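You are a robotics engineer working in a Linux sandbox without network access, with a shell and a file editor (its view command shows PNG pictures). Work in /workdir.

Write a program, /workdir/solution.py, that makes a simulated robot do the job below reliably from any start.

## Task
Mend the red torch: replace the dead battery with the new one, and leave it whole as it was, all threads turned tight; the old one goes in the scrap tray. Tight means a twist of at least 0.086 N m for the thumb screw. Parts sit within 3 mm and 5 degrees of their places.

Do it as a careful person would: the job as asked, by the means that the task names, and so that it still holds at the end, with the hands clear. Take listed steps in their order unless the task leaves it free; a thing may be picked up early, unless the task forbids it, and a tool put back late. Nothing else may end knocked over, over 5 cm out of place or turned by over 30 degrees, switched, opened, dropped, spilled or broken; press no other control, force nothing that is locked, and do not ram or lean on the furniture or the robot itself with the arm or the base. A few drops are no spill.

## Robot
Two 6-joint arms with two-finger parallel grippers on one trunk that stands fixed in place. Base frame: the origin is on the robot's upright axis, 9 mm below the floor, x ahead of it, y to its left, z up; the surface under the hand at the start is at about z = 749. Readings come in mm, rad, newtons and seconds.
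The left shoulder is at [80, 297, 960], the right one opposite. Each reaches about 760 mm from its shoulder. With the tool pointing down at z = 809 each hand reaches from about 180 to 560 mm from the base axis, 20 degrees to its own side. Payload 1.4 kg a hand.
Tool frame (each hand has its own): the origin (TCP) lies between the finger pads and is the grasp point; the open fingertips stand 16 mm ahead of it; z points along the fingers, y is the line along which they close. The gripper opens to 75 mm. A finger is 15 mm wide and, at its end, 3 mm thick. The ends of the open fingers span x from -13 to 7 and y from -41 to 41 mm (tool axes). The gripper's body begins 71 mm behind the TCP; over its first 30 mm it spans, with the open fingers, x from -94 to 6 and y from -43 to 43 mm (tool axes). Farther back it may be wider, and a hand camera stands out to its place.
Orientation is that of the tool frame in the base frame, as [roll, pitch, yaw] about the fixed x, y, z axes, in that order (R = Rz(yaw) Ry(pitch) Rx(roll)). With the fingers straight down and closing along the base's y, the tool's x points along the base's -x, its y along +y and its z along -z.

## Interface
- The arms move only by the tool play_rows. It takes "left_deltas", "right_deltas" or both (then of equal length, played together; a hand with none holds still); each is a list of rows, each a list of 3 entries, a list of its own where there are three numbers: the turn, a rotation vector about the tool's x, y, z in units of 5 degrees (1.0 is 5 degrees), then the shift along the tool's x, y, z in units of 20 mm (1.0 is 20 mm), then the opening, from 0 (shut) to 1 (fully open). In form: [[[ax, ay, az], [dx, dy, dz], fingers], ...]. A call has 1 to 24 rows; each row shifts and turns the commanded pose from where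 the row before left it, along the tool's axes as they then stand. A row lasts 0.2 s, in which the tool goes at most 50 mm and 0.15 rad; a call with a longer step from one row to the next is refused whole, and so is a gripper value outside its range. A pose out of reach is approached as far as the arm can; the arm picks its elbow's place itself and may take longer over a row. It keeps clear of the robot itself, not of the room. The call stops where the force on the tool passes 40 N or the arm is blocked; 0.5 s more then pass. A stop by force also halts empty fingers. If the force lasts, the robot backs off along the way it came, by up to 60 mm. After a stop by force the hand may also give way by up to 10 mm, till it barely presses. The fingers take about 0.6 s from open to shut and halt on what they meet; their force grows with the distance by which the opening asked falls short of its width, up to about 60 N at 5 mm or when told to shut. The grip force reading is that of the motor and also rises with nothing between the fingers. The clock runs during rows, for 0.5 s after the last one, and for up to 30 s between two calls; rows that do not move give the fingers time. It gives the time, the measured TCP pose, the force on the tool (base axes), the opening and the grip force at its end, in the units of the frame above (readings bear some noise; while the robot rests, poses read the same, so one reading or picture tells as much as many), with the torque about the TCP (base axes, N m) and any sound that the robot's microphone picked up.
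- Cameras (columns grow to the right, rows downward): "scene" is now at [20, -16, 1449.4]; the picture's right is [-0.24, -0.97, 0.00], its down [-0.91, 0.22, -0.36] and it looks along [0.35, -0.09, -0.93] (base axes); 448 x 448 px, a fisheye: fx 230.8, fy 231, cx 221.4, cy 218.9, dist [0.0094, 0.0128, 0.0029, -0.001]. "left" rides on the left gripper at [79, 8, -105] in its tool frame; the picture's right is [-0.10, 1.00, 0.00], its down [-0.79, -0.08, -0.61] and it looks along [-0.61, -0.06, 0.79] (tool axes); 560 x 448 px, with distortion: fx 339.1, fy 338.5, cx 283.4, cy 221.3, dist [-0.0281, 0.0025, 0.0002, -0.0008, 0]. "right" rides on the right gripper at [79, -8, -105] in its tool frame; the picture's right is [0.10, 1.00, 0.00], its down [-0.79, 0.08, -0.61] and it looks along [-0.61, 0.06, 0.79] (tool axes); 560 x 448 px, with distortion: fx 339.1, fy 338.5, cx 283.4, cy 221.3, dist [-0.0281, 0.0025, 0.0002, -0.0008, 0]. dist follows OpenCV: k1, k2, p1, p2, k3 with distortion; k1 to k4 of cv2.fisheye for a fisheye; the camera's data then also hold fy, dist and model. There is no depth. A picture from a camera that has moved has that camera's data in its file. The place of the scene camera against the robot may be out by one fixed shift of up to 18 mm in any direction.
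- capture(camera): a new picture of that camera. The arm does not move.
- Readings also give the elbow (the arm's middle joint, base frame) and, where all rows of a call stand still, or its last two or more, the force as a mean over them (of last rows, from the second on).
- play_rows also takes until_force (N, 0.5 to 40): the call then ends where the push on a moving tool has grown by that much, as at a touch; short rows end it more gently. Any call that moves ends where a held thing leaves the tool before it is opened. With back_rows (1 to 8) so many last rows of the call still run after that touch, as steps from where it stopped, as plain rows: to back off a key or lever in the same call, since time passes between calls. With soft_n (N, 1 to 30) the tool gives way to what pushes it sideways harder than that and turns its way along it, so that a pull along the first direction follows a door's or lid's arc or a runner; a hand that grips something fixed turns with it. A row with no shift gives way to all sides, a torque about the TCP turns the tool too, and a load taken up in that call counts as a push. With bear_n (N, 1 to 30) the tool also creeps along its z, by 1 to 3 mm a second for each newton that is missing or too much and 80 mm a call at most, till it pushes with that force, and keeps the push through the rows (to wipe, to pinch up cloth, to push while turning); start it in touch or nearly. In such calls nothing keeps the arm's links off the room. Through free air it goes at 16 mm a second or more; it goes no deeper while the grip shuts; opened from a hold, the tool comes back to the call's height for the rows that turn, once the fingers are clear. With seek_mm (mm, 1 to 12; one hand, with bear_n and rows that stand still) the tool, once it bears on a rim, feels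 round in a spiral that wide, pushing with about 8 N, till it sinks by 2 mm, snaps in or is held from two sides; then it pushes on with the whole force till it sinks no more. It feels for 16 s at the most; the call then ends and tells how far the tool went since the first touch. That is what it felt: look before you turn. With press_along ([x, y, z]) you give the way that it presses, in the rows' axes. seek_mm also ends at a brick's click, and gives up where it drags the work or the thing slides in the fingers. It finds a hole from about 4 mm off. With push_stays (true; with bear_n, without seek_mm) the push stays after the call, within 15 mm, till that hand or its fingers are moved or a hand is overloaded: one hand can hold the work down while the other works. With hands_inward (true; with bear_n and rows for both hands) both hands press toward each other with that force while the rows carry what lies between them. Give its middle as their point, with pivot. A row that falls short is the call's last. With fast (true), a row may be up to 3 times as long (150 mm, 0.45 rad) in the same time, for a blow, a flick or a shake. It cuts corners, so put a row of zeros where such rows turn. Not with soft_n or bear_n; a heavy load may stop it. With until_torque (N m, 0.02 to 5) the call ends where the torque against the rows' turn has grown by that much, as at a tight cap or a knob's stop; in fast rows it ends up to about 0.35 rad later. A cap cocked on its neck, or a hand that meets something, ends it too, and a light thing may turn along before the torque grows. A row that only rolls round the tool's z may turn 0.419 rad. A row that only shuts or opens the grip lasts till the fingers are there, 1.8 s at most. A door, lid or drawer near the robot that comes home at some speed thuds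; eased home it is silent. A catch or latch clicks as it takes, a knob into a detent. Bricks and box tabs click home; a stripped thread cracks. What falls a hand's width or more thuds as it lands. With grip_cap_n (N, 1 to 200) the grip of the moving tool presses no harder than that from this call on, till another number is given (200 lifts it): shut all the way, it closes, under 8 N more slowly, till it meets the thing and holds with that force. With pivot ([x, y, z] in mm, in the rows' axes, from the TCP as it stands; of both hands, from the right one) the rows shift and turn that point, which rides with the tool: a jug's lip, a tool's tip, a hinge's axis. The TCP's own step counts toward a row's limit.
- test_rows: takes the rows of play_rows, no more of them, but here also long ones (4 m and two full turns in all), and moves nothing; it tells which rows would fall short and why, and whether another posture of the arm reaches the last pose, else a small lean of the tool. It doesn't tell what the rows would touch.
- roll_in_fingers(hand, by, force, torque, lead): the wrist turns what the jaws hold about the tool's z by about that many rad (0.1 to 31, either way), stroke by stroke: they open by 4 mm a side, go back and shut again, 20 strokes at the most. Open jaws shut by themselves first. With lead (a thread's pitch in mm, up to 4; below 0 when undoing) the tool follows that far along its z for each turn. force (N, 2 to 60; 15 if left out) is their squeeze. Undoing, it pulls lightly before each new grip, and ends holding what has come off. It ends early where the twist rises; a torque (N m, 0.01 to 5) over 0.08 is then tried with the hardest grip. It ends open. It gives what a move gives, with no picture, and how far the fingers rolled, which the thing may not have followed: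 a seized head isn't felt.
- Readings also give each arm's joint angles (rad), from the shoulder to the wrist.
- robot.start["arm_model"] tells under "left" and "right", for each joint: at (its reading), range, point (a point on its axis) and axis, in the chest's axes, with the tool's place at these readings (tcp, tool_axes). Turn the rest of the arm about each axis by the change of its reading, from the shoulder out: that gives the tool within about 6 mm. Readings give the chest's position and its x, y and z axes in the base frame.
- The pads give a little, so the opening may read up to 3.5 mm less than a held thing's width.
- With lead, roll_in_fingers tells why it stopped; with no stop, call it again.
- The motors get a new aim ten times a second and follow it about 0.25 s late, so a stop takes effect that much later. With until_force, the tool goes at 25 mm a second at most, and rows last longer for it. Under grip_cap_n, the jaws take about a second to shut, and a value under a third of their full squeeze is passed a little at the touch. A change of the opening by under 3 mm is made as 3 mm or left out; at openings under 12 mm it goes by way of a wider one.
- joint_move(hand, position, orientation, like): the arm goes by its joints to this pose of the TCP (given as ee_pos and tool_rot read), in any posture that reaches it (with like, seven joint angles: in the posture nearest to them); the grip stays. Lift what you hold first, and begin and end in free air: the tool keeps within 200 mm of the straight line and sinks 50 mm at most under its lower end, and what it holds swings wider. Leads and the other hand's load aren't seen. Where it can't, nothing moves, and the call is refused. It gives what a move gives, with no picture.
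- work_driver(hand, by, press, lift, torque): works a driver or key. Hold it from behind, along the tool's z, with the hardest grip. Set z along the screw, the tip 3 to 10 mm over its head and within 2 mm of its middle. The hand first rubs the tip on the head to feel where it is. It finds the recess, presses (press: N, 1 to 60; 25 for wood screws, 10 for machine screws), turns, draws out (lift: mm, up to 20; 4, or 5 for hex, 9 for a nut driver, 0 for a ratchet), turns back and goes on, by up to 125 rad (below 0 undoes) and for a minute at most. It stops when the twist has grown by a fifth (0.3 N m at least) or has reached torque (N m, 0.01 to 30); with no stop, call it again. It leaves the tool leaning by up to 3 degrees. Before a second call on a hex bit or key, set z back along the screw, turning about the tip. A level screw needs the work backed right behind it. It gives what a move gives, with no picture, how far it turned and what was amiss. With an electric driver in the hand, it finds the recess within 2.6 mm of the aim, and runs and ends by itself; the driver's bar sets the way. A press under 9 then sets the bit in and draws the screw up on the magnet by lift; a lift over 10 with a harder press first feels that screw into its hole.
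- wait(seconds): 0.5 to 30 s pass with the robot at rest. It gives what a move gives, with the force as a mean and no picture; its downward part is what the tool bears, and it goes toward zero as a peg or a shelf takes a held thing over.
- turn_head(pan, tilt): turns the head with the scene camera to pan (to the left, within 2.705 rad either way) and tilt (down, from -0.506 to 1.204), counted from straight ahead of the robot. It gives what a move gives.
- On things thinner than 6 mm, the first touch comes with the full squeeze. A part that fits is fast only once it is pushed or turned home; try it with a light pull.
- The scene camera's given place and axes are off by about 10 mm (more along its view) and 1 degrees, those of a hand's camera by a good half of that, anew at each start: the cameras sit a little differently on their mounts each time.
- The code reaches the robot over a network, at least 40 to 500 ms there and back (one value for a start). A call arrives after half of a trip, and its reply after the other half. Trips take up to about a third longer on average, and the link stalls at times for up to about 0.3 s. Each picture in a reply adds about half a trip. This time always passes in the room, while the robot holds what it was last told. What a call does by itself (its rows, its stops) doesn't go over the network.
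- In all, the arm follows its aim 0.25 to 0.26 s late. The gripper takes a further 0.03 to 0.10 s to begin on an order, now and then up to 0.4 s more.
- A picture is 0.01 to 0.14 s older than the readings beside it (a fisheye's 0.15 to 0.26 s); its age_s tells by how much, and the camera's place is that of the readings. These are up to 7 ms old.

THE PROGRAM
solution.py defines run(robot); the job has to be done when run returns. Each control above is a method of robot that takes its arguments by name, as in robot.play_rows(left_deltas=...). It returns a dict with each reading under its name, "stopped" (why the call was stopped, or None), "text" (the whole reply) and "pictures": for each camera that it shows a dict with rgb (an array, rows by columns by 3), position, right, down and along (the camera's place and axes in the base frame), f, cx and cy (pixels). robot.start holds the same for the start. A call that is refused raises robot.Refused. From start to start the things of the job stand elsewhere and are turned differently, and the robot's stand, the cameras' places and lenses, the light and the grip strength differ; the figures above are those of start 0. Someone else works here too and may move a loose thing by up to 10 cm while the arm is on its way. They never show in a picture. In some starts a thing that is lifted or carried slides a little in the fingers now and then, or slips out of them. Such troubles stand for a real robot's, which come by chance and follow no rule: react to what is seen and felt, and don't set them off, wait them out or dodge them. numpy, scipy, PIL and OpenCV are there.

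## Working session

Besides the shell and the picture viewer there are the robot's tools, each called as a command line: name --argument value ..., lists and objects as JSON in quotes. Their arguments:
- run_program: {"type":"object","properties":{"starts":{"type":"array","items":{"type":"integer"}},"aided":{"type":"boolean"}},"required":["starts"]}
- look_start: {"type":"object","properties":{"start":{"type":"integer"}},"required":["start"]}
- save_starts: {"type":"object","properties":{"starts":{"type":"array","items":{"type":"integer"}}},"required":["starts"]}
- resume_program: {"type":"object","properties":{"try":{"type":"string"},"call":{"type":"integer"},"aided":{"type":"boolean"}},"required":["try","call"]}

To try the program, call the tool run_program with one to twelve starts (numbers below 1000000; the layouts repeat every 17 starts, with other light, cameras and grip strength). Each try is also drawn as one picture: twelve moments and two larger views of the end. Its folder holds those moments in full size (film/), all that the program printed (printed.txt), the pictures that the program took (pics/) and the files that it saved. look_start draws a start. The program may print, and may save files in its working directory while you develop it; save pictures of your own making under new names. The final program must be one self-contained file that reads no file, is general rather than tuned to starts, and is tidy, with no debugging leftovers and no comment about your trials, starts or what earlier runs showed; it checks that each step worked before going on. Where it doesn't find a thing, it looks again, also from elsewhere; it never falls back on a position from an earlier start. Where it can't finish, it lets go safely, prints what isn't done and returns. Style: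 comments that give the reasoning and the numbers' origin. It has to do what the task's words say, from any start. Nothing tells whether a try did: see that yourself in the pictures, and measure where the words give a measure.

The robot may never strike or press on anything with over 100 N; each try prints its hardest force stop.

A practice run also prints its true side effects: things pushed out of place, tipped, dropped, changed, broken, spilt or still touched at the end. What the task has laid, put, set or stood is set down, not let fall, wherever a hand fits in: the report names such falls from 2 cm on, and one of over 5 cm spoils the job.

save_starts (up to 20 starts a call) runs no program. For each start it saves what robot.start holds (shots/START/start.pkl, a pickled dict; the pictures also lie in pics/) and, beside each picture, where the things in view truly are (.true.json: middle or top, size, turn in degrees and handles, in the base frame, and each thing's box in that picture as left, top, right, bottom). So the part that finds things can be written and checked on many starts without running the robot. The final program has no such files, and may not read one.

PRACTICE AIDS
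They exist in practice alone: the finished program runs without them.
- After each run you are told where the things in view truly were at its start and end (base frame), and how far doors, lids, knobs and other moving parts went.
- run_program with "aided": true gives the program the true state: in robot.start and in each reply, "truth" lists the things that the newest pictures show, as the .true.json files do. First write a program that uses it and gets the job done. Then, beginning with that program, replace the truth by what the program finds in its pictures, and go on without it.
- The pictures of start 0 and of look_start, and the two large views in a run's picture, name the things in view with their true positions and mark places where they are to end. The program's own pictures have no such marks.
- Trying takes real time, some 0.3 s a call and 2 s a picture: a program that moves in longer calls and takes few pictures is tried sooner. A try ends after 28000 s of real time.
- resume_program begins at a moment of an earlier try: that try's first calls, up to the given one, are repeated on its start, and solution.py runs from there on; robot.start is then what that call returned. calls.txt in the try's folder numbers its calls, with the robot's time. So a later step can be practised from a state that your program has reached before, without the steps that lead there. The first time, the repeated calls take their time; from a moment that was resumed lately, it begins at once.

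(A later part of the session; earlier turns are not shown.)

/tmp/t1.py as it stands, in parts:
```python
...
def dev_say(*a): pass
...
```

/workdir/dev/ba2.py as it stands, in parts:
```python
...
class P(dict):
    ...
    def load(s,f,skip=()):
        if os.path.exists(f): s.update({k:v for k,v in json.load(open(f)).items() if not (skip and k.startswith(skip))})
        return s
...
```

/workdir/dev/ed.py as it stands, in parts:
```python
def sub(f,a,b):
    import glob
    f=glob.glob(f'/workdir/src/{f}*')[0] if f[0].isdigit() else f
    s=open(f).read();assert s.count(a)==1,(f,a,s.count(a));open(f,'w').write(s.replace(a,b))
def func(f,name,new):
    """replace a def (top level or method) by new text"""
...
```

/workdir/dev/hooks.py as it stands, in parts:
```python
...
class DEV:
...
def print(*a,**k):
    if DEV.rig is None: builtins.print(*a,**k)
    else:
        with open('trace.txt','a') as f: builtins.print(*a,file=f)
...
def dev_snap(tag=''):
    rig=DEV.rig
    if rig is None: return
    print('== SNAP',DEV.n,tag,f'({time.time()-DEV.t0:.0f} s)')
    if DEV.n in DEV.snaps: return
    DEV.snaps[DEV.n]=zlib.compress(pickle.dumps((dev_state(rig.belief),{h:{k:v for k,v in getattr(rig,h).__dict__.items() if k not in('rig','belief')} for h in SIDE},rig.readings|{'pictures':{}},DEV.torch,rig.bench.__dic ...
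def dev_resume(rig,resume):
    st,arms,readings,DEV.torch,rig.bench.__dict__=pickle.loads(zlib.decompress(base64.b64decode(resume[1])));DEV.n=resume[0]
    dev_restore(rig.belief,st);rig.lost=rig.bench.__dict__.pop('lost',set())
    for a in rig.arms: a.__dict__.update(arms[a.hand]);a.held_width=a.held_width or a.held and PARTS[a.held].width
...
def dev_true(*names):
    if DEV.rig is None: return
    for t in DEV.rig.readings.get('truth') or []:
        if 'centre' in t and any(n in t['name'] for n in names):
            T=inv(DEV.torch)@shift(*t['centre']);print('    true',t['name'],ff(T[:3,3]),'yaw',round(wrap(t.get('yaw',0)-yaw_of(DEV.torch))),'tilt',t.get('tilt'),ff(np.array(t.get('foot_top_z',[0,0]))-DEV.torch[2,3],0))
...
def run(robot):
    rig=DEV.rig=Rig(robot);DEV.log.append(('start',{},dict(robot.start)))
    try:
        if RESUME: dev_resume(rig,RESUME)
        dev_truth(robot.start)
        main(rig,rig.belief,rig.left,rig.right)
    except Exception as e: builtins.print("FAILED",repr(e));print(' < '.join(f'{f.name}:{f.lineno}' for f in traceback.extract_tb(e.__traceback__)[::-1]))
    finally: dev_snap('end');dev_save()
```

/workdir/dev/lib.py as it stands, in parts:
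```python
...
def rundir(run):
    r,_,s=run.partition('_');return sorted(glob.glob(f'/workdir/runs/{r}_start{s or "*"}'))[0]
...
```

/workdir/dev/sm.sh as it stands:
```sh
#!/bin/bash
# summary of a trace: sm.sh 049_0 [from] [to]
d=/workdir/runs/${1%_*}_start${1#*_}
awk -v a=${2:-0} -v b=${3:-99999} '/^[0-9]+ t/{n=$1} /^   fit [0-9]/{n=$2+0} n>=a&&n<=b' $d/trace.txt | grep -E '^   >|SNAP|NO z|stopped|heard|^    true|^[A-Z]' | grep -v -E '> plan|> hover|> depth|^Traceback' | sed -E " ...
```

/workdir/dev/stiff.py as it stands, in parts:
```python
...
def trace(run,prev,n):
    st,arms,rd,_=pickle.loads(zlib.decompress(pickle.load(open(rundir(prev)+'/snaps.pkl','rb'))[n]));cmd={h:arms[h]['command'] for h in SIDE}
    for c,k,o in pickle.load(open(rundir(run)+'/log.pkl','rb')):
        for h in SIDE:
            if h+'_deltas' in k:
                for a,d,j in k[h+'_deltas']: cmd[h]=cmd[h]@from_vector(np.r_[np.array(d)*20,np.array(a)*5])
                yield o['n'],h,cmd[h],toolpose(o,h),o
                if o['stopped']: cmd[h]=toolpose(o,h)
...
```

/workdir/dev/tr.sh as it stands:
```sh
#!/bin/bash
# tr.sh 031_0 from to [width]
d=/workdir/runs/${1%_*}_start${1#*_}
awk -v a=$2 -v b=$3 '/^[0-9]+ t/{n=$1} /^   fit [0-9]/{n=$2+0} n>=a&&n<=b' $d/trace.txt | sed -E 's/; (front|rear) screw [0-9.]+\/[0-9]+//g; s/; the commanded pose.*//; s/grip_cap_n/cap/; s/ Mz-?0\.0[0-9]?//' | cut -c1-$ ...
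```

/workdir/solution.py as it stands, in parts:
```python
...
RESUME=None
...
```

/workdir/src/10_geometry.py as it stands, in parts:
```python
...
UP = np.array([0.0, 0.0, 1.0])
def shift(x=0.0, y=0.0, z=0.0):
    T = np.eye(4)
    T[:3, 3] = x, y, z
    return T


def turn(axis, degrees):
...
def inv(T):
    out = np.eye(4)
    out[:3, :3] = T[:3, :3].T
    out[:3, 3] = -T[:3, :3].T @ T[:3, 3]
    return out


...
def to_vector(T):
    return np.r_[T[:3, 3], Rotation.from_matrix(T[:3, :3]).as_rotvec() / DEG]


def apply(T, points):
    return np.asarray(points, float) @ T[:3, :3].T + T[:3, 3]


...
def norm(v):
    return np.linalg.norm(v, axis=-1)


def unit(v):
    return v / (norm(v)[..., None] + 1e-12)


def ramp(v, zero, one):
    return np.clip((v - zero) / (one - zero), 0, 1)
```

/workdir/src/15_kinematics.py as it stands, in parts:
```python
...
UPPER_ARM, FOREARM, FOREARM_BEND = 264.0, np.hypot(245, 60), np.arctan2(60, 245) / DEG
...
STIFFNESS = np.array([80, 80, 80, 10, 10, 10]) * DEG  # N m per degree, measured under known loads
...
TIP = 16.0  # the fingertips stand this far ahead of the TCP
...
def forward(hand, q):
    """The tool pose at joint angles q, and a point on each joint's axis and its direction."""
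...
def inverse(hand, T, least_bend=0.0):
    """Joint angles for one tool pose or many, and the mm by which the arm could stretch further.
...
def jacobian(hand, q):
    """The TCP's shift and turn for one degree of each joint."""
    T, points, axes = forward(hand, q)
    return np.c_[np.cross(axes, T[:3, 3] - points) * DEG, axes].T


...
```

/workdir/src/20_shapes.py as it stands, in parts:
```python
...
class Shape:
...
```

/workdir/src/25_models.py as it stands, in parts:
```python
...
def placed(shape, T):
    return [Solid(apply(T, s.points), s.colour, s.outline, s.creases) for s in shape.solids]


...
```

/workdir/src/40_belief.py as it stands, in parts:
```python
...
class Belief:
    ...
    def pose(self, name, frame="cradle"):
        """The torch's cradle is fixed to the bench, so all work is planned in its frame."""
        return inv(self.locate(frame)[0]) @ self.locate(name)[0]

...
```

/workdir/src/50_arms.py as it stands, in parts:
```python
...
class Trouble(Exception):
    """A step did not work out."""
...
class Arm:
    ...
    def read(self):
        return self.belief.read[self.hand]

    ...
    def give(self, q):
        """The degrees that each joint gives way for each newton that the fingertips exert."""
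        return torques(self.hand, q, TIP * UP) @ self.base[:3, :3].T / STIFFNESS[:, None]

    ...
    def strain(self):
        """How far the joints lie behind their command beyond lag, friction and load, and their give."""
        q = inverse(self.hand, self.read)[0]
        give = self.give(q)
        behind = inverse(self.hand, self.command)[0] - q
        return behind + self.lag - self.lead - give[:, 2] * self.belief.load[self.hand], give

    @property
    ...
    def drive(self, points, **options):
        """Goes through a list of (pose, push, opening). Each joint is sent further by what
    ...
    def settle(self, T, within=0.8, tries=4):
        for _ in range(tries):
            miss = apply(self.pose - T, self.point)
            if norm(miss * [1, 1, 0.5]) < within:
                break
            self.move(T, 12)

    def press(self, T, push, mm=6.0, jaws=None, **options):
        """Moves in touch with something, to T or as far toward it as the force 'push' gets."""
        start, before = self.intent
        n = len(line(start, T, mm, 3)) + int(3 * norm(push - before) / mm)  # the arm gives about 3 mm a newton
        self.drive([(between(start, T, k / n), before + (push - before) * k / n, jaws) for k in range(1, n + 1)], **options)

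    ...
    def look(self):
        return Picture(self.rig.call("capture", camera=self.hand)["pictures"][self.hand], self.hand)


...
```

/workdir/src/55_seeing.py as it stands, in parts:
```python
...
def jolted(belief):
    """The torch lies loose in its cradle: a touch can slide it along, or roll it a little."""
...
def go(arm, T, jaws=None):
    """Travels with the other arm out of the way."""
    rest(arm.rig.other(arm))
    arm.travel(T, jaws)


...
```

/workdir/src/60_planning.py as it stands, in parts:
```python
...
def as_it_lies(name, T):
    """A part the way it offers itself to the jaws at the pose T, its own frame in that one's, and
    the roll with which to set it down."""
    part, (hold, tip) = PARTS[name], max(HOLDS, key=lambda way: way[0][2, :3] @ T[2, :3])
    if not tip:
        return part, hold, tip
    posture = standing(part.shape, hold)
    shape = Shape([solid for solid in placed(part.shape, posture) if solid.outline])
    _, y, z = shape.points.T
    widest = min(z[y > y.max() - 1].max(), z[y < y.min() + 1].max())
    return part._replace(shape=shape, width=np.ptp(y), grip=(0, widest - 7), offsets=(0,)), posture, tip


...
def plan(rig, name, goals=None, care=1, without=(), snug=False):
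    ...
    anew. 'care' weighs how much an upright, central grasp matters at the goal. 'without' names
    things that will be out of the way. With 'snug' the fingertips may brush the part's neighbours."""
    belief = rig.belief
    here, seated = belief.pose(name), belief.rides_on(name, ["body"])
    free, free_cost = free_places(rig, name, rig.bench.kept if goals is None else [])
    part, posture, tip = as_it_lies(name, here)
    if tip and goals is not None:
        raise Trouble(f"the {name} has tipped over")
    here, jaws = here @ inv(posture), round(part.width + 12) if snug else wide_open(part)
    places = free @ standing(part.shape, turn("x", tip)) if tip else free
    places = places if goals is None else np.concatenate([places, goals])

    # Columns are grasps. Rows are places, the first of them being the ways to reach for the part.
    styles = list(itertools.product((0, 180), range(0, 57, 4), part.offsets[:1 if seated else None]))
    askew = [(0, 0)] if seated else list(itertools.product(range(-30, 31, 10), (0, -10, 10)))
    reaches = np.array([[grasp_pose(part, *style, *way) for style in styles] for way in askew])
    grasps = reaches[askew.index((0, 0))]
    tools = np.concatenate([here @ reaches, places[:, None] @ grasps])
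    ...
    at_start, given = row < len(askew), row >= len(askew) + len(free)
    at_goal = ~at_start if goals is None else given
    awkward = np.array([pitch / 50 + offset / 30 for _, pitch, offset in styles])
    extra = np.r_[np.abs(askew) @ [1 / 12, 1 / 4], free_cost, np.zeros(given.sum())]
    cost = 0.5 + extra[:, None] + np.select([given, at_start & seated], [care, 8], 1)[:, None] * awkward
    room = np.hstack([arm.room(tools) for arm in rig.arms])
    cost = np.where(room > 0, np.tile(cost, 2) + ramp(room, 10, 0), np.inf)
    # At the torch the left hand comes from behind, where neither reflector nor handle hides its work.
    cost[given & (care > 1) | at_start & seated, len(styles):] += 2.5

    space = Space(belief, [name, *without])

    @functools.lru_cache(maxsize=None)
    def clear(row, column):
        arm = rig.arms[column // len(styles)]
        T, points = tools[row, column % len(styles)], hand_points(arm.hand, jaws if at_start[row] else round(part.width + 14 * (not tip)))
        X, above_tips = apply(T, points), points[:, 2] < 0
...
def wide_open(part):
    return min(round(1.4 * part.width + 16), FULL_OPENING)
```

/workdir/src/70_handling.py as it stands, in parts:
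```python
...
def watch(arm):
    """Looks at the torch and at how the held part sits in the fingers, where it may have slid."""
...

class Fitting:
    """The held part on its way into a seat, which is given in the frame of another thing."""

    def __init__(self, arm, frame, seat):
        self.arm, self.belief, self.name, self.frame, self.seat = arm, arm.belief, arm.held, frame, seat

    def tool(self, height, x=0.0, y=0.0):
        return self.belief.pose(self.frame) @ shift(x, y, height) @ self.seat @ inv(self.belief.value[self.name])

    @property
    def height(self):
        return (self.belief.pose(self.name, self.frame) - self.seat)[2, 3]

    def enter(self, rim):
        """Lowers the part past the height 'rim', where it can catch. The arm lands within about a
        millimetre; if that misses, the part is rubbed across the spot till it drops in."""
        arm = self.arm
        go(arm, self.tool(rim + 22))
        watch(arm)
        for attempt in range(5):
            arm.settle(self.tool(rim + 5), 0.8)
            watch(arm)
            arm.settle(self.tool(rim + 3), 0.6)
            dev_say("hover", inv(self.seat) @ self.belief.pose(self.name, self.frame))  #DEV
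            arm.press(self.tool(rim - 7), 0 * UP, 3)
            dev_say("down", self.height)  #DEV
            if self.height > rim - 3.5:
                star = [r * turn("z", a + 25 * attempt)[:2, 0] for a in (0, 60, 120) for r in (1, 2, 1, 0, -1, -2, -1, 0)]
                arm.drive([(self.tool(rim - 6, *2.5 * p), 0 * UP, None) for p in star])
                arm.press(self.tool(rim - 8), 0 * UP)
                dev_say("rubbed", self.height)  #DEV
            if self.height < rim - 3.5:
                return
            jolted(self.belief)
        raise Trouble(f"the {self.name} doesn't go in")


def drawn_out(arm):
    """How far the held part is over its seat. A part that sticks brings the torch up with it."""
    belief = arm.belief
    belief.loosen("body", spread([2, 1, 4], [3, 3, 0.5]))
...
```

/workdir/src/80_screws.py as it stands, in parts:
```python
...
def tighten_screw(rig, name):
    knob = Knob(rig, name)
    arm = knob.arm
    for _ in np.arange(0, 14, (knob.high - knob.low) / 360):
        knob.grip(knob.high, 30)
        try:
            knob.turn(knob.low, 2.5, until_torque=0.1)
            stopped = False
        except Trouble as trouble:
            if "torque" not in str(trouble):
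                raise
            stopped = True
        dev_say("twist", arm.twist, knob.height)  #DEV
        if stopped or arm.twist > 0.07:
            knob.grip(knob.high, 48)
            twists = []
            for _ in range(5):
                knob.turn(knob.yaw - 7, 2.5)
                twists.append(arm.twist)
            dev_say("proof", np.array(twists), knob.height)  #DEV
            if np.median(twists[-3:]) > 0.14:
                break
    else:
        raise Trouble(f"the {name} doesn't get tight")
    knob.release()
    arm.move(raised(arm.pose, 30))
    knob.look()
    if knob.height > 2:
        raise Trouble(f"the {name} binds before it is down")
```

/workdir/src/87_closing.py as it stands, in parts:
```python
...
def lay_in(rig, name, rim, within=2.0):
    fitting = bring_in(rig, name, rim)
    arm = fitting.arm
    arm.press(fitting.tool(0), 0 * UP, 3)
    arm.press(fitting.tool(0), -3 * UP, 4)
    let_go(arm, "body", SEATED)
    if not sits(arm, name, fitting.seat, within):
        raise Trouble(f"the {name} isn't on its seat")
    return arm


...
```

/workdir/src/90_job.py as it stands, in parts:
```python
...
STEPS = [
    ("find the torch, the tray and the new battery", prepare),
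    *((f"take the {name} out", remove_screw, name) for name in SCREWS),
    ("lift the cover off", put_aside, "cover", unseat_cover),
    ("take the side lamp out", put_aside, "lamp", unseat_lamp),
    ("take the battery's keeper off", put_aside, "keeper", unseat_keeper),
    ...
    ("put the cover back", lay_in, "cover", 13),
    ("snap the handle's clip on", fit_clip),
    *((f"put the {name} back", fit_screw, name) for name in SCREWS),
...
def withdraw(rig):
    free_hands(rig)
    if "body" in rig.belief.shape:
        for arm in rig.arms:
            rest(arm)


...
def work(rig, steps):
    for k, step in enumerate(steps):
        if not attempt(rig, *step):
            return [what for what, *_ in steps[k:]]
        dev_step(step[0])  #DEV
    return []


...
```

```bash
cd /workdir && cat > /tmp/e.py <<'EOF'
from dev.ed import *
sub('90','''fit_clip),''','''fit_clip, "clip"),''')
sub('60','''    here, jaws = here @ inv(posture), round(part.width + 12) if snug else wide_open(part)
''','''    # Narrow jaws come down on the torch's rim, where wide ones might shut on its walls.
    here, jaws = here @ inv(posture), round(part.width + 10) if snug or seated else wide_open(part)
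''')
sub('60','''    shape = Shape([solid for solid in placed(part.shape, posture) if solid.outline])
    _, y, z = shape.points.T
''','''    _, y, z = apply(posture, part.shape.solids[0].points).T
    posture = shift(0, -(y.min() + y.max()) / 2) @ posture
    shape = Shape([solid for solid in placed(part.shape, posture) if solid.outline])
''')
sub('60','len(styles):] += 2.5','len(styles):] += 6')
sub('50','''        behind = inverse(self.hand, self.command)[0] - q
        return behind + self.lag - self.lead - give[:, 2] * self.belief.load[self.hand], give
''','''        behind = inverse(self.hand, self.command)[0] - q + self.lag - self.lead - give[:, 2] * self.belief.load[self.hand]
        # A nearly straight elbow can bend by degrees without moving the tool, which is no strain.
        idle = unit(np.array([0, 1, -2, 1, 0, 0]))
        return behind - ramp(q[2] - FOREARM_BEND, 35, 20) * (behind @ idle) * idle, give
''')
func('70','Fitting','''class Fitting:
    """The held part on its way into a seat, which is given in the frame of another thing."""

    def __init__(self, arm, frame, seat):
        self.arm, self.belief, self.name, self.frame, self.seat = arm, arm.belief, arm.held, frame, seat

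    def tool(self, height, x=0.0, y=0.0):
        return self.belief.pose(self.frame) @ shift(x, y, height) @ self.seat @ inv(self.belief.value[self.name])

    @property
    def height(self):
        return (self.belief.pose(self.name, self.frame) - self.seat)[2, 3]

    def sink(self, height, within, twist=0):
        """Lowers the part to a height. The arm lands within about a millimetre; if the part
        catches on the way, it is rubbed lightly across the spot till it drops in."""
        self.arm.press(self.tool(height), 0 * UP, 3)
        caught = self.height
        dev_say("down", caught)  #DEV
        if caught > height + within:
            star = [r * turn("z", a + twist)[:2, 0] for a in (0, 60, 120) for r in (1, 2, 1, 0, -1, -2, -1, 0)]
            self.arm.drive([(self.tool(caught - 3.5, *2.5 * p), 0 * UP, None) for p in star])
            self.arm.press(self.tool(height), 0 * UP)
            dev_say("rubbed", self.height)  #DEV
        return self.height < height + within

    def enter(self, rim):
        """Brings the part over its seat and down past the height 'rim', where it can catch."""
        arm = self.arm
        go(arm, self.tool(rim + 22))
        watch(arm)
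        for attempt in range(5):
            arm.settle(self.tool(rim + 5), 0.8)
            watch(arm)
            arm.settle(self.tool(rim + 3), 0.6)
            dev_say("hover", inv(self.seat) @ self.belief.pose(self.name, self.frame))  #DEV
            if self.sink(max(rim - 9, 1.5), 3.2, 25 * attempt):
                return
            jolted(self.belief)
        raise Trouble(f"the {self.name} doesn't go in")
''')
sub('87','''    arm.press(fitting.tool(0), 0 * UP, 3)
    arm.press(fitting.tool(0), -3 * UP, 4)
''','''    fitting.sink(-2, within + 2)
    arm.press(fitting.tool(0), -3 * UP, 4)
''')
EOF
PYTHONPATH=. python3 /tmp/e.py && cat dev/ed.py && grep -n "class Fitting" -A3 src/70_handling.py && grep -n "def ramp" -A4 src/10_geometry.py && cat > dev/x.py <<'EOF'
def main(rig,b,L,R): work(rig,STEPS[11:]);L.look();dev_true('screw','clip','cover','body');withdraw(rig)
EOF
grep SNAP runs/059_start6/trace.txt | tail -3; cat dev/build.py
```

```text
def sub(f,a,b):
    import glob
    f=glob.glob(f'/workdir/src/{f}*')[0] if f[0].isdigit() else f
    s=open(f).read();assert s.count(a)==1,(f,a,s.count(a));open(f,'w').write(s.replace(a,b))
def func(f,name,new):
    """replace a def (top level or method) by new text"""
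    import glob,ast
    f=glob.glob(f'/workdir/src/{f}*')[0];s=open(f).read();L=s.split('\n')
    n=[n for n in ast.walk(ast.parse(s)) if isinstance(n,(ast.FunctionDef,ast.ClassDef)) and n.name==name];assert len(n)==1,(name,len(n));n=n[0]
    a=min([n.lineno]+[d.lineno for d in n.decorator_list])
    L[a-1:n.end_lineno]=new.strip('\n').split('\n') if new else []
    import re
    open(f,'w').write(re.sub(r'\n{4,}','\n\n\n','\n'.join(L)))
130:class Fitting:
131-    """The held part on its way into a seat, which is given in the frame of another thing."""
132-
133-    def __init__(self, arm, frame, seat):
98:def ramp(v, zero, one):
99-    return np.clip((v - zero) / (one - zero), 0, 1)
== SNAP 411 10 side lamp back (667 s)
== SNAP 439 11 cover back (700 s)
== SNAP 439 end (700 s)
"""build.py final | build.py script.py [run call]"""
import sys,glob,pickle,base64,re
parts=[open(f).read().rstrip('\n')+'\n' for f in sorted(glob.glob('/workdir/src/*.py'))]
s='\n\n'.join(parts)
if sys.argv[1]=='final':
    s=''.join(l for l in s.splitlines(True) if not l.rstrip().endswith('#DEV'))
else:
    s+='\n'+open('/workdir/dev/hooks.py').read()
    r=None
    if len(sys.argv)>2:
        d=glob.glob(f'/workdir/runs/{sys.argv[2]}*')[0];n=int(sys.argv[3]);r=(n,base64.b64encode(pickle.load(open(d+'/snaps.pkl','rb'))[n]).decode())
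    s+=f'RESUME={r!r}\n'+open(sys.argv[1]).read()
open('/workdir/solution.py','w').write(s)
compile(s,'solution.py','exec')
```

```bash
cd /workdir && cat > /tmp/e.py <<'EOF'
from dev.ed import *
sub('dev/build.py','''    r=None
    if len(sys.argv)>2:
        d=glob.glob(f'/workdir/runs/{sys.argv[2]}*')[0];n=int(sys.argv[3]);r=(n,base64.b64encode(pickle.load(open(d+'/snaps.pkl','rb'))[n]).decode())
''','''    r=[]
    for a in sys.argv[2:]:  # 059_6:439
        run,n=a.split(':');n=int(n);d='/workdir/runs/'+run.replace('_','_start')
        step=max([int(k) for c,k in re.findall(r'== SNAP (\\d+) (\\d+) ',open(d+'/trace.txt').read()) if int(c)<=n],default=0)
        r.append((n,base64.b64encode(pickle.load(open(d+'/snaps.pkl','rb'))[n]).decode(),step))
''')
sub('dev/hooks.py','''        if RESUME: dev_resume(rig,RESUME)
''','''        DEV.step=0
        if RESUME and robot.start['clock']>1:
            r=min(RESUME,key=lambda r:sum(norm(np.array(pickle.loads(zlib.decompress(base64.b64decode(r[1])))[2][k])-robot.start[k]) for k in('left_ee_pos','right_ee_pos')))
            dev_resume(rig,r);DEV.step=r[2];dev_snap(f'{DEV.step} resumed')
''')
EOF
PYTHONPATH=. python3 /tmp/e.py; cat > dev/x_all.py <<'EOF'
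def main(rig,b,L,R): work(rig,STEPS[DEV.step:]);L.look();dev_true('screw','clip','cover','body');withdraw(rig)
EOF
tail -12 dev/hooks.py; python3 dev/build.py dev/x_all.py 059_6:439 059_12:328 059_2:234
```

```text
    dev_snap(str([s[0] for s in STEPS].index(what)+1)+' '+' '.join(what.split()[2:]))
def run(robot):
    rig=DEV.rig=Rig(robot);DEV.log.append(('start',{},dict(robot.start)))
    try:
        DEV.step=0
        if RESUME and robot.start['clock']>1:
            r=min(RESUME,key=lambda r:sum(norm(np.array(pickle.loads(zlib.decompress(base64.b64decode(r[1])))[2][k])-robot.start[k]) for k in('left_ee_pos','right_ee_pos')))
            dev_resume(rig,r);DEV.step=r[2];dev_snap(f'{DEV.step} resumed')
        dev_truth(robot.start)
        main(rig,rig.belief,rig.left,rig.right)
    except Exception as e: builtins.print("FAILED",repr(e));print(' < '.join(f'{f.name}:{f.lineno}' for f in traceback.extract_tb(e.__traceback__)[::-1]))
    finally: dev_snap('end');dev_save()
```

resume_program --try "runs/059_start6" --call 439 --aided true

```text
start 6: the program ran to its end; ended at 1079 s after 239 calls; force stops 0; side effects: none; picture: runs/060_start6/film.png
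truly, at the start (base frame, mm): new battery middle [681.0, 5.0, 752.0], turned -63.0 degrees; case cover middle [473.0, 34.0, 797.0], turned -47.0 degrees; grip clip middle [483.0, 92.0, 781.0], turned -47.0 degrees; thumb screw middle [393.0, 99.0, 796.0], turned -47.0 degrees; thumb screw middle [489.0, -6.0, 796.0], turned -47.0 degrees; scrap tray top [502.0, -205.0, 741.0], turned -47.0 degrees; torch body middle [473.0, 34.0, 774.0], turned -47.0 degrees; scrap tray middle [502.0, -205.0, 750.0], turned -47.0 degrees; brown mailer right lid wing middle [205.0, 431.0, 739.0], turned to 0.0 degrees (shut 90.0, open 0.0)
truly, at the end (base frame, mm): case cover middle [472.0, 34.0, 797.0], turned -48.0 degrees; grip clip middle [483.0, 92.0, 781.0], turned -47.0 degrees; thumb screw middle [488.0, -6.0, 798.0], turned -149.0 degrees; dead battery middle [504.0, -209.0, 757.0], turned -48.0 degrees; scrap tray top [502.0, -205.0, 741.0], turned -47.0 degrees; brown mailer right lid wing middle [205.0, 431.0, 739.0], turned to 0.0 degrees (shut 90.0, open 0.0); brown mailer tuck flap middle [198.0, 553.0, 739.0], turned to -0.0 degrees (shut 90.0, open 0.0); brown mailer lid middle [141.0, 501.0, 739.0], turned to -0.0 degrees (shut 90.0, open 0.0); leaflet middle [328.0, 693.0, 870.0], turned -47.0 degrees; brown mailer left lid wing middle [76.0, 571.0, 739.0], turned to 0.0 degrees (shut 90.0, open 0.0); scrap tray middle [502.0, -205.0, 750.0], turned -47.0 degrees; brown mailer left back ear middle [10.0, 521.0, 739.0], turned to 0.0 degrees (shut 90.0, open 0.0); leaflet middle [668.0, 291.0, 870.0], turned -51.0 degrees; brown mailer front wall middle [-42.0, 334.0, 739.0], turned to 0.0 degrees (shut 90.0, open 0.0); brown mailer left outer wall middle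 [-58.0, 475.0, 739.0], turned to -0.0 degrees (shut 90.0, open 0.0)
truly, parts that move: brown mailer right lid wing turns from 90 (shut) to 0 (open) degrees: 0 at the start, 0 to 0 on the way, 0 at the end; brown mailer tuck flap turns from 90 (shut) to 0 (open) degrees: -0 at the start, -0 to -0 on the way, -0 at the end; brown mailer lid turns from 90 (shut) to 0 (open) degrees: -0 at the start, -0 to -0 on the way, -0 at the end; brown mailer left lid wing turns from 90 (shut) to 0 (open) degrees: 0 at the start, 0 to 0 on the way, 0 at the end; brown mailer left back ear turns from 90 (shut) to 0 (open) degrees: 0 at the start, 0 to 0 on the way, 0 at the end; brown mailer front wall turns from 90 (shut) to 0 (open) degrees: 0 at the start, 0 to 0 on the way, 0 at the end; brown mailer left outer wall turns from 90 (shut) to 0 (open) degrees: -0 at the start, -0 to -0 on the way, -0 at the end; brown mailer right inner wall turns from 90 (shut) to 0 (open) degrees: -0 at the start, -0 to -0 on the way, -0 at the end
573 the front screw binds before it is down
```

```bash
cd /workdir && dev/sm.sh 060_6; dev/tr.sh 060_6 556 590 150 | grep -v "cradle"; grep -n "Mz" runs/060_start6/trace.txt | awk '{print $1}' | tail -1
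```

```text
# 439 11 resumed|hold 15 -36.4 -21.7 77.1 0.1 -157.4 -87.2|471 push[-0.1 -0.2 -13.2] 'heard': 'snap'}|T case cover 2.8 14.6 60.0 yaw -1 tilt 0 40 79|T grip clip -32.1 62.2 44.0 yaw -1 tilt 0 33 55|off seat clip True -0.9 0.3 1.4 1.3 0.9 0.1|# 476 12 handle's clip on|front screw left 32 -56.34 79.66|NO 491l 0.68 front screw|NO 491l 0.75 front screw|down 24.69|# 501 13 front screw back|rear screw left 0 -100.05 131.95|down 23.09|# 519 14 rear screw back|front screw left 32 -56.31 79.69|twist 0.92 3.62|proof 0.3 0.6 -0.0 0.6 -0.1 3.85|twist 2.11 3.29|proof 0.1 0.6 -0.1 -0.1 -0.1 3.03|twist 2.97 4.02|proof -1.3 1.5 -0.1 0.2 0.5 2.73|Trying to tighten the front screw: the front screw binds before it is down.|at tighten_screw|# 573 trouble|slid 3.28|front screw left 32 -56.27 79.73|twist -0.89 2.66|twist 4.7 2.71|proof 0.6 0.6 0.3 0.7 -0.1 2.12|# 603 15 front screw|rear screw left 0 -99.91 132.09|twist 0.14 3.26|proof -0.1 -0.1 -0.2 -0.3 0.0 2.75|twist -0.07 2.8|twist 0.06 2.38|twist -0.03 1.87|twist 0.03 1.4|twist 0.08 0.94|proof 0.0 0.2 0.1 0.2 0.2 0.7|# 660 16 rear screw|slid 3.83|slid -0.5|# 674 17 torch in its cradle as it lay|T case cover -0.7 13.8 60.0 yaw -1 tilt 0 40 80|T grip clip -35.6 61.4 44.0 yaw 0 tilt 0 33 55|T thumb screw 39.5 -1.8 61.0 yaw -102 tilt 0 38 83|T torch body -0.7 13.8 37.0 yaw -1 tilt 0 1 73|# 678 end|
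   fit 556l 0.60 z0.8 front screw 0.60/78 [-0.0 -0.1 0.3 0.3 -0.1 0.0]
557 t892 L2 cap=30 tip[43.9 0.4 73.3] r[79.9 32.3 -0.1] push[-0.4 -0.4 0.5] o16.9 g29 
558 t895 L6 fast=True until_torque=0.1 tip[43.6 -1.3 71.9] r[-55.9 31.6 0.2] push[-1.0 -0.2 -1.0] o16.9 g28 
   > twist 2.97 4.02
559 t896 L3  tip[42.8 -3.3 75.4] r[-55.8 31.8 -0.4] push[0.3 0.1 0.1] o33.8 g0 
560 t898 L6 fast=True tip[42.0 -0.3 76.1] r[79.6 32.1 0.2] push[-0.1 -0.1 0.0] o33.8 g0 
   fit 561l 0.74 z0.6 front screw 0.74/73 [-0.0 -0.0 -0.4 -0.2 0.0 0.0]
562 t900 L1  tip[44.7 0.1 75.3] r[79.9 31.8 -0.4] push[-0.1 0.2 0.0] o33.8 g0 
563 t901 L1  tip[42.1 -0.6 72.8] r[79.5 32.1 0.3] push[-0.3 -0.3 0.5] o33.8 g0 
564 t902 L1  tip[43.7 0.8 75.0] r[79.7 32.1 0.1] push[0.1 -0.1 -0.0] o33.8 g0 
565 t904 L2 cap=48 tip[43.3 -0.5 74.1] r[79.6 31.9 0.2] push[0.2 0.1 0.1] o16.5 g41 
566 t905 L1 fast=True tip[43.0 0.4 74.1] r[72.7 32.2 0.0] push[-0.4 -0.3 -2.2] o16.5 g41 
567 t906 L1 fast=True tip[43.0 0.2 73.8] r[66.0 31.9 0.5] push[0.5 -0.1 -2.5] o16.5 g41 
568 t907 L1 fast=True tip[42.5 0.4 73.8] r[59.1 32.1 0.3] push[-0.0 -0.3 -2.3] o16.5 g41 
569 t908 L1 fast=True tip[42.7 0.3 73.7] r[52.3 31.9 0.3] push[0.1 -0.2 -2.3] o16.5 g41 
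570 t909 L1 fast=True tip[42.6 -1.3 73.1] r[45.4 31.7 0.6] push[0.3 -0.2 -2.4] Mz0.12 o16.5 g41 
   > proof -1.3 1.5 -0.1 0.2 0.5 2.73
571 t910 L3  tip[44.6 -0.2 75.5] r[45.6 32.2 0.2] push[0.1 -0.2 -0.2] o33.6 g0 
572 t912 L2  tip[44.8 -0.6 105.1] r[45.6 32.2 0.4] push[0.2 -0.1 -0.0] o33.6 g0 
   fit 573l 0.92 z0.3 front screw 0.92/67 [0.0 0.0 0.0 0.1 -0.1 -0.0]
Trying to tighten the front screw: the front screw binds before it is down.
   > at tighten_screw
== SNAP 573 trouble (918 s)
574 t914 L2  tip[45.7 -0.6 105.5] r[45.7 32.3 0.3] push[0.0 -0.1 0.0] o41.6 g0 
575 t915 L2  tip[45.3 -1.5 155.2] r[45.8 32.3 0.1] push[-0.2 0.1 0.1] o41.6 g0 
   > slid 3.28
   > front screw left 32 -56.27 79.73
576 t918 L7  tip[42.6 0.2 99.3] r[79.9 32.1 -0.1] push[-0.2 -0.1 0.1] o41.6 g0 
   fit 577l 0.89 z0.2 front screw 0.89/70 [-0.0 -0.0 0.1 0.1 0.0 -0.0]
578 t920 L2  tip[45.0 -0.8 77.2] r[79.5 31.8 -0.0] push[0.3 0.3 -0.2] o41.6 g0 
   fit 579l 0.85 z0.1 front screw 0.85/75 [0.0 -0.0 0.0 -0.0 -0.0 0.0]
580 t921 L1  tip[44.0 0.1 74.3] r[80.0 32.0 -0.1] push[0.0 -0.1 0.2] o41.6 g0 
581 t924 L2 cap=30 tip[44.2 0.0 76.3] r[80.0 32.1 -0.3] push[0.0 0.0 -0.4] o16.5 g28 
582 t927 L6 fast=True until_torque=0.1 tip[44.0 -0.6 74.4] r[-56.4 32.0 0.1] push[0.0 -0.0 -2.6] Mz0.1 o16.5 g28 
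   > twist -0.89 2.66
583 t928 L3  tip[43.6 -3.1 75.0] r[-56.4 31.9 -0.1] push[0.1 -0.0 -0.0] o33.6 g0 
584 t930 L6 fast=True tip[42.7 -0.3 74.2] r[79.7 32.2 -0.1] push[-0.4 -0.3 0.3] o33.6 g0 
   fit 585l 0.73 z0.7 front screw 0.73/74 [0.0 -0.0 -0.2 -0.3 0.1 0.0]
586 t932 L1  tip[44.1 -0.1 75.2] r[79.5 32.0 0.2] push[0.2 0.1 -0.1] o33.6 g0 
587 t934 L2 cap=30 tip[44.4 -0.3 74.8] r[79.6 32.0 -0.1] push[-0.2 -0.0 0.1] o16.5 g28 
588 t937 L6 fast=True until_torque=0.1 tip[44.1 -1.0 73.3] r[-56.1 32.0 0.5] push[-1.1 -0.2 -1.8] Mz0.11 o16.5 g28 
   > twist 4.7 2.71
589 t939 L3  tip[44.8 -1.8 74.3] r[-56.4 31.8 0.1] push[0.1 -0.1 0.2] o33.6 g0 
590 t941 L6 fast=True tip[43.1 0.5 75.1] r[79.6 31.9 0.1] push[-0.1 0.0 0.0] o33.6 g0 
325:678
```

```bash
cd /workdir && cat > /tmp/t3.py <<'EOF'
exec(open('/workdir/dev/lib.py').read())
def show(run,h='left'):
    out=[]
    for n,k,o in pickle.load(open(rundir(run)+'/log.pkl','rb')):
        if n=='play_rows' and h+'_deltas' in k and k.get('fast') and o[h+'_opening']<20:
            c,lag,pose=o['arms'][h];qc=inverse(h,c)[0]
            T=shift(*o[h+'_ee_pos']);T[:3,:3]=Rotation.from_euler('xyz',o[h+'_tool_rot']).as_matrix();q=inverse(h,T)[0]
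            T,points,axes=forward(h,q)
            A=np.c_[np.cross(axes, apply(T, TIP * UP) - points) / 1000, axes]/STIFFNESS[:,None]
            s=qc-q+lag
            prior=np.array([2,2,4,.1,.1,.4]);B=A*prior
            w=prior*np.linalg.solve(B.T@B+.25**2*np.eye(6),B.T@s)
            yaw=to_vector(c@inv(T))[5]
            out.append(f"{o['n']}/{len(k[h+'_deltas'])} g{o[h+'_grip_force']:.0f} {-w[5]:.2f} y{-yaw:.1f} M{o[h+'_moment'][2]:.2f}{' STOP' if o['stopped'] else ''}")
    print(run,' | '.join(out))
for r in ('060_6','053'): show(r)
EOF
python3 /tmp/t3.py
```

```text
060_6 528/6 g27 0.08 y0.2 M0.07 | 534/1 g42 0.14 y0.7 M0.08 | 535/1 g42 0.16 y0.9 M0.04 | 536/1 g41 0.09 y0.4 M0.09 | 537/1 g42 0.19 y1.0 M0.09 | 538/1 g42 0.11 y0.6 M0.09 | 543/6 g28 0.11 y0.1 M0.11 | 549/1 g43 0.09 y0.5 M0.04 | 550/1 g43 0.18 y0.9 M0.11 | 551/1 g43 0.12 y0.7 M0.11 | 552/1 g43 0.09 y0.6 M0.13 | 553/1 g43 0.09 y0.6 M0.08 | 558/6 g28 0.25 y0.5 M0.05 | 566/1 g41 0.02 y0.3 M0.08 | 567/1 g41 0.21 y0.9 M0.08 | 568/1 g41 0.10 y0.6 M0.03 | 569/1 g41 0.13 y0.7 M0.05 | 570/1 g41 0.20 y0.7 M0.12 | 582/6 g28 -0.01 y0.0 M0.10 | 588/6 g28 0.22 y0.4 M0.11 | 596/1 g44 0.10 y0.6 M0.04 | 597/1 g43 0.05 y0.5 M0.04 | 598/1 g44 0.12 y0.6 M0.08 | 599/1 g43 0.17 y0.9 M0.06 | 600/1 g44 0.05 y0.5 M0.05 | 611/10 g28 0.03 y0.3 M0.12 | 616/1 g43 0.07 y0.5 M0.05 | 617/1 g43 0.07 y0.5 M0.08 | 618/1 g42 0.00 y0.2 M0.08 | 619/1 g43 0.05 y0.5 M0.08 | 620/1 g43 0.11 y0.8 M0.08 | 627/10 g28 0.05 y0.4 M0.03 | 632/10 g28 0.05 y0.4 M0.11 | 637/10 g27 0.01 y0.2 M0.09 | 642/10 g28 0.01 y0.1 M0.02 | 648/10 g28 0.04 y0.1 M0.06 | 653/1 g41 0.06 y0.4 M0.00 | 654/1 g41 0.12 y0.6 M0.09 | 655/1 g41 0.11 y0.6 M0.09 | 656/1 g42 0.04 y0.3 M0.08 | 657/1 g42 0.04 y0.3 M0.03
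053 661/1 g53 0.22 y1.6 M0.12 | 662/1 g53 0.24 y1.8 M0.21 | 663/1 g53 0.24 y1.9 M0.19 | 664/1 g53 0.28 y2.1 M0.28 | 665/1 g53 0.33 y2.5 M0.27 | 666/1 g53 0.33 y2.5 M0.23 | 667/1 g53 0.33 y2.5 M0.25 | 668/1 g53 0.26 y2.0 M0.20 | 669/1 g53 0.25 y2.0 M0.13 | 670/1 g53 0.23 y1.9 M0.13 | 671/1 g53 0.25 y2.1 M0.22 | 672/1 g53 0.33 y2.5 M0.34 | 673/1 g53 0.30 y2.4 M0.19 | 674/1 g53 0.29 y2.3 M0.22
```

```bash
cd /workdir && cat > /tmp/e.py <<'EOF'
from dev.ed import *
func('50','twist','''    @property
    def twist(self):
        """The torque in N m that the tool exerts about the upright, clockwise from above. It winds
        up the springs of shoulder and wrist in series."""
        wound = jacobian(self.hand, inverse(self.hand, self.read)[0]) @ self.strain()[0]
        return -wound[5] / (1 / STIFFNESS[0] + 1 / STIFFNESS[-1])
''')
sub('80','arm.twist > 0.07','arm.twist > 0.08')
sub('80','if knob.height > 2:','if knob.height > 1.5:')
EOF
PYTHONPATH=. python3 /tmp/e.py; python3 dev/build.py dev/x_all.py 060_6:573 059_12:328 059_2:234
```

```text
(no output)
```

resume_program --try "runs/060_start6" --call 573 --aided true

```text
start 6: the program ran to its end; ended at 1197 s after 179 calls; force stops 0; side effects: none; picture: runs/061_start6/film.png
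truly, at the start (base frame, mm): new battery middle [681.0, 5.0, 752.0], turned -63.0 degrees; case cover middle [473.0, 34.0, 797.0], turned -47.0 degrees; grip clip middle [483.0, 92.0, 781.0], turned -47.0 degrees; thumb screw middle [393.0, 99.0, 796.0], turned -47.0 degrees; thumb screw middle [489.0, -6.0, 796.0], turned -47.0 degrees; scrap tray top [502.0, -205.0, 741.0], turned -47.0 degrees; torch body middle [473.0, 34.0, 774.0], turned -47.0 degrees; scrap tray middle [502.0, -205.0, 750.0], turned -47.0 degrees; brown mailer right lid wing middle [205.0, 431.0, 739.0], turned to 0.0 degrees (shut 90.0, open 0.0)
truly, at the end (base frame, mm): case cover middle [472.0, 34.0, 797.0], turned -47.0 degrees; grip clip middle [483.0, 92.0, 781.0], turned -47.0 degrees; thumb screw middle [488.0, -6.0, 796.0], turned -73.0 degrees; dead battery middle [504.0, -209.0, 757.0], turned -48.0 degrees; scrap tray top [502.0, -205.0, 741.0], turned -47.0 degrees; brown mailer right lid wing middle [205.0, 431.0, 739.0], turned to 0.0 degrees (shut 90.0, open 0.0); brown mailer tuck flap middle [198.0, 553.0, 739.0], turned to -0.0 degrees (shut 90.0, open 0.0); brown mailer lid middle [141.0, 501.0, 739.0], turned to -0.0 degrees (shut 90.0, open 0.0); leaflet middle [328.0, 693.0, 870.0], turned -47.0 degrees; brown mailer left lid wing middle [76.0, 571.0, 739.0], turned to 0.0 degrees (shut 90.0, open 0.0); scrap tray middle [502.0, -205.0, 750.0], turned -47.0 degrees; brown mailer left back ear middle [10.0, 521.0, 739.0], turned to 0.0 degrees (shut 90.0, open 0.0); leaflet middle [668.0, 291.0, 870.0], turned -51.0 degrees; brown mailer front wall middle [-42.0, 334.0, 739.0], turned to 0.0 degrees (shut 90.0, open 0.0); brown mailer left outer wall middle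 [-58.0, 475.0, 739.0], turned to -0.0 degrees (shut 90.0, open 0.0)
truly, parts that move: brown mailer right lid wing turns from 90 (shut) to 0 (open) degrees: 0 at the start, 0 to 0 on the way, 0 at the end; brown mailer lid turns from 90 (shut) to 0 (open) degrees: -0 at the start, -0 to -0 on the way, -0 at the end; brown mailer tuck flap turns from 90 (shut) to 0 (open) degrees: -0 at the start, -0 to -0 on the way, -0 at the end; brown mailer front wall turns from 90 (shut) to 0 (open) degrees: 0 at the start, 0 to 0 on the way, 0 at the end; brown mailer left lid wing turns from 90 (shut) to 0 (open) degrees: 0 at the start, 0 to 0 on the way, 0 at the end; brown mailer left back ear turns from 90 (shut) to 0 (open) degrees: 0 at the start, 0 to 0 on the way, 0 at the end; brown mailer right inner wall turns from 90 (shut) to 0 (open) degrees: -0 at the start, -0 to -0 on the way, -0 at the end; brown mailer right back ear turns from 90 (shut) to 0 (open) degrees: 0 at the start, 0 to 0 on the way, 0 at the end
```

resume_program --try "runs/059_start12" --call 328 --aided true

```text
start 12: the program ran to its end; ended at 674 s after 200 calls; force stops 0; side effects: none; picture: runs/062_start12/film.png
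truly, at the start (base frame, mm): new battery middle [689.0, -47.0, 755.0], turned 102.0 degrees; case cover middle [491.0, 65.0, 799.0], turned -46.0 degrees; grip clip middle [500.0, 124.0, 783.0], turned -46.0 degrees; thumb screw middle [410.0, 128.0, 798.0], turned -46.0 degrees; scrap tray top [528.0, -173.0, 744.0], turned -46.0 degrees; torch body middle [491.0, 65.0, 776.0], turned -46.0 degrees; brown mailer right inner wall middle [156.0, 276.0, 741.0], turned to -0.0 degrees (shut 90.0, open 0.0); scrap tray middle [528.0, -173.0, 752.0], turned -46.0 degrees; brown mailer right lid wing middle [212.0, 454.0, 741.0], turned to 0.0 degrees (shut 90.0, open 0.0)
truly, at the end (base frame, mm): new battery middle [459.0, 76.0, 778.0], turned -46.0 degrees; side lamp middle [461.0, 67.0, 797.0], turned -45.0 degrees; case cover middle [289.0, 162.0, 759.0], turned -105.0 degrees; battery keeper middle [429.0, 108.0, 798.0], turned -45.0 degrees; grip clip middle [344.0, 182.0, 751.0], turned -105.0 degrees; dead battery middle [537.0, -180.0, 759.0], turned -46.0 degrees; scrap tray top [528.0, -173.0, 744.0], turned -46.0 degrees; torch body middle [493.0, 63.0, 776.0], turned -46.0 degrees; scrap tray middle [528.0, -173.0, 752.0], turned -46.0 degrees; leaflet middle [797.0, 205.0, 872.0], turned -45.0 degrees; brown mailer right inner wall middle [156.0, 276.0, 741.0], turned to -0.0 degrees (shut 90.0, open 0.0)
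truly, parts that move: brown mailer right inner wall turns from 90 (shut) to 0 (open) degrees: -0 at the start, -0 to -0 on the way, -0 at the end; brown mailer right lid wing turns from 90 (shut) to 0 (open) degrees: 0 at the start, 0 to 0 on the way, 0 at the end; brown mailer tuck flap turns from 90 (shut) to 0 (open) degrees: -0 at the start, -0 to -0 on the way, -0 at the end; brown mailer lid turns from 90 (shut) to 0 (open) degrees: -0 at the start, -0 to -0 on the way, -0 at the end; brown mailer back wall turns from 90 (shut) to 0 (open) degrees: -0 at the start, -0 to -0 on the way, -0 at the end; brown mailer left lid wing turns from 90 (shut) to 0 (open) degrees: 0 at the start, 0 to 0 on the way, 0 at the end; brown mailer left back ear turns from 90 (shut) to 0 (open) degrees: 0 at the start, 0 to 0 on the way, 0 at the end; brown mailer left outer wall turns from 90 (shut) to 0 (open) degrees: -0 at the start, -0 to -0 on the way, -0 at the end
431 the left arm is out of reach
472 the lamp isn't on its seat
499 the lamp isn't on its seat
528 the lamp isn't on its seat
FAILED RuntimeError('too many')
```

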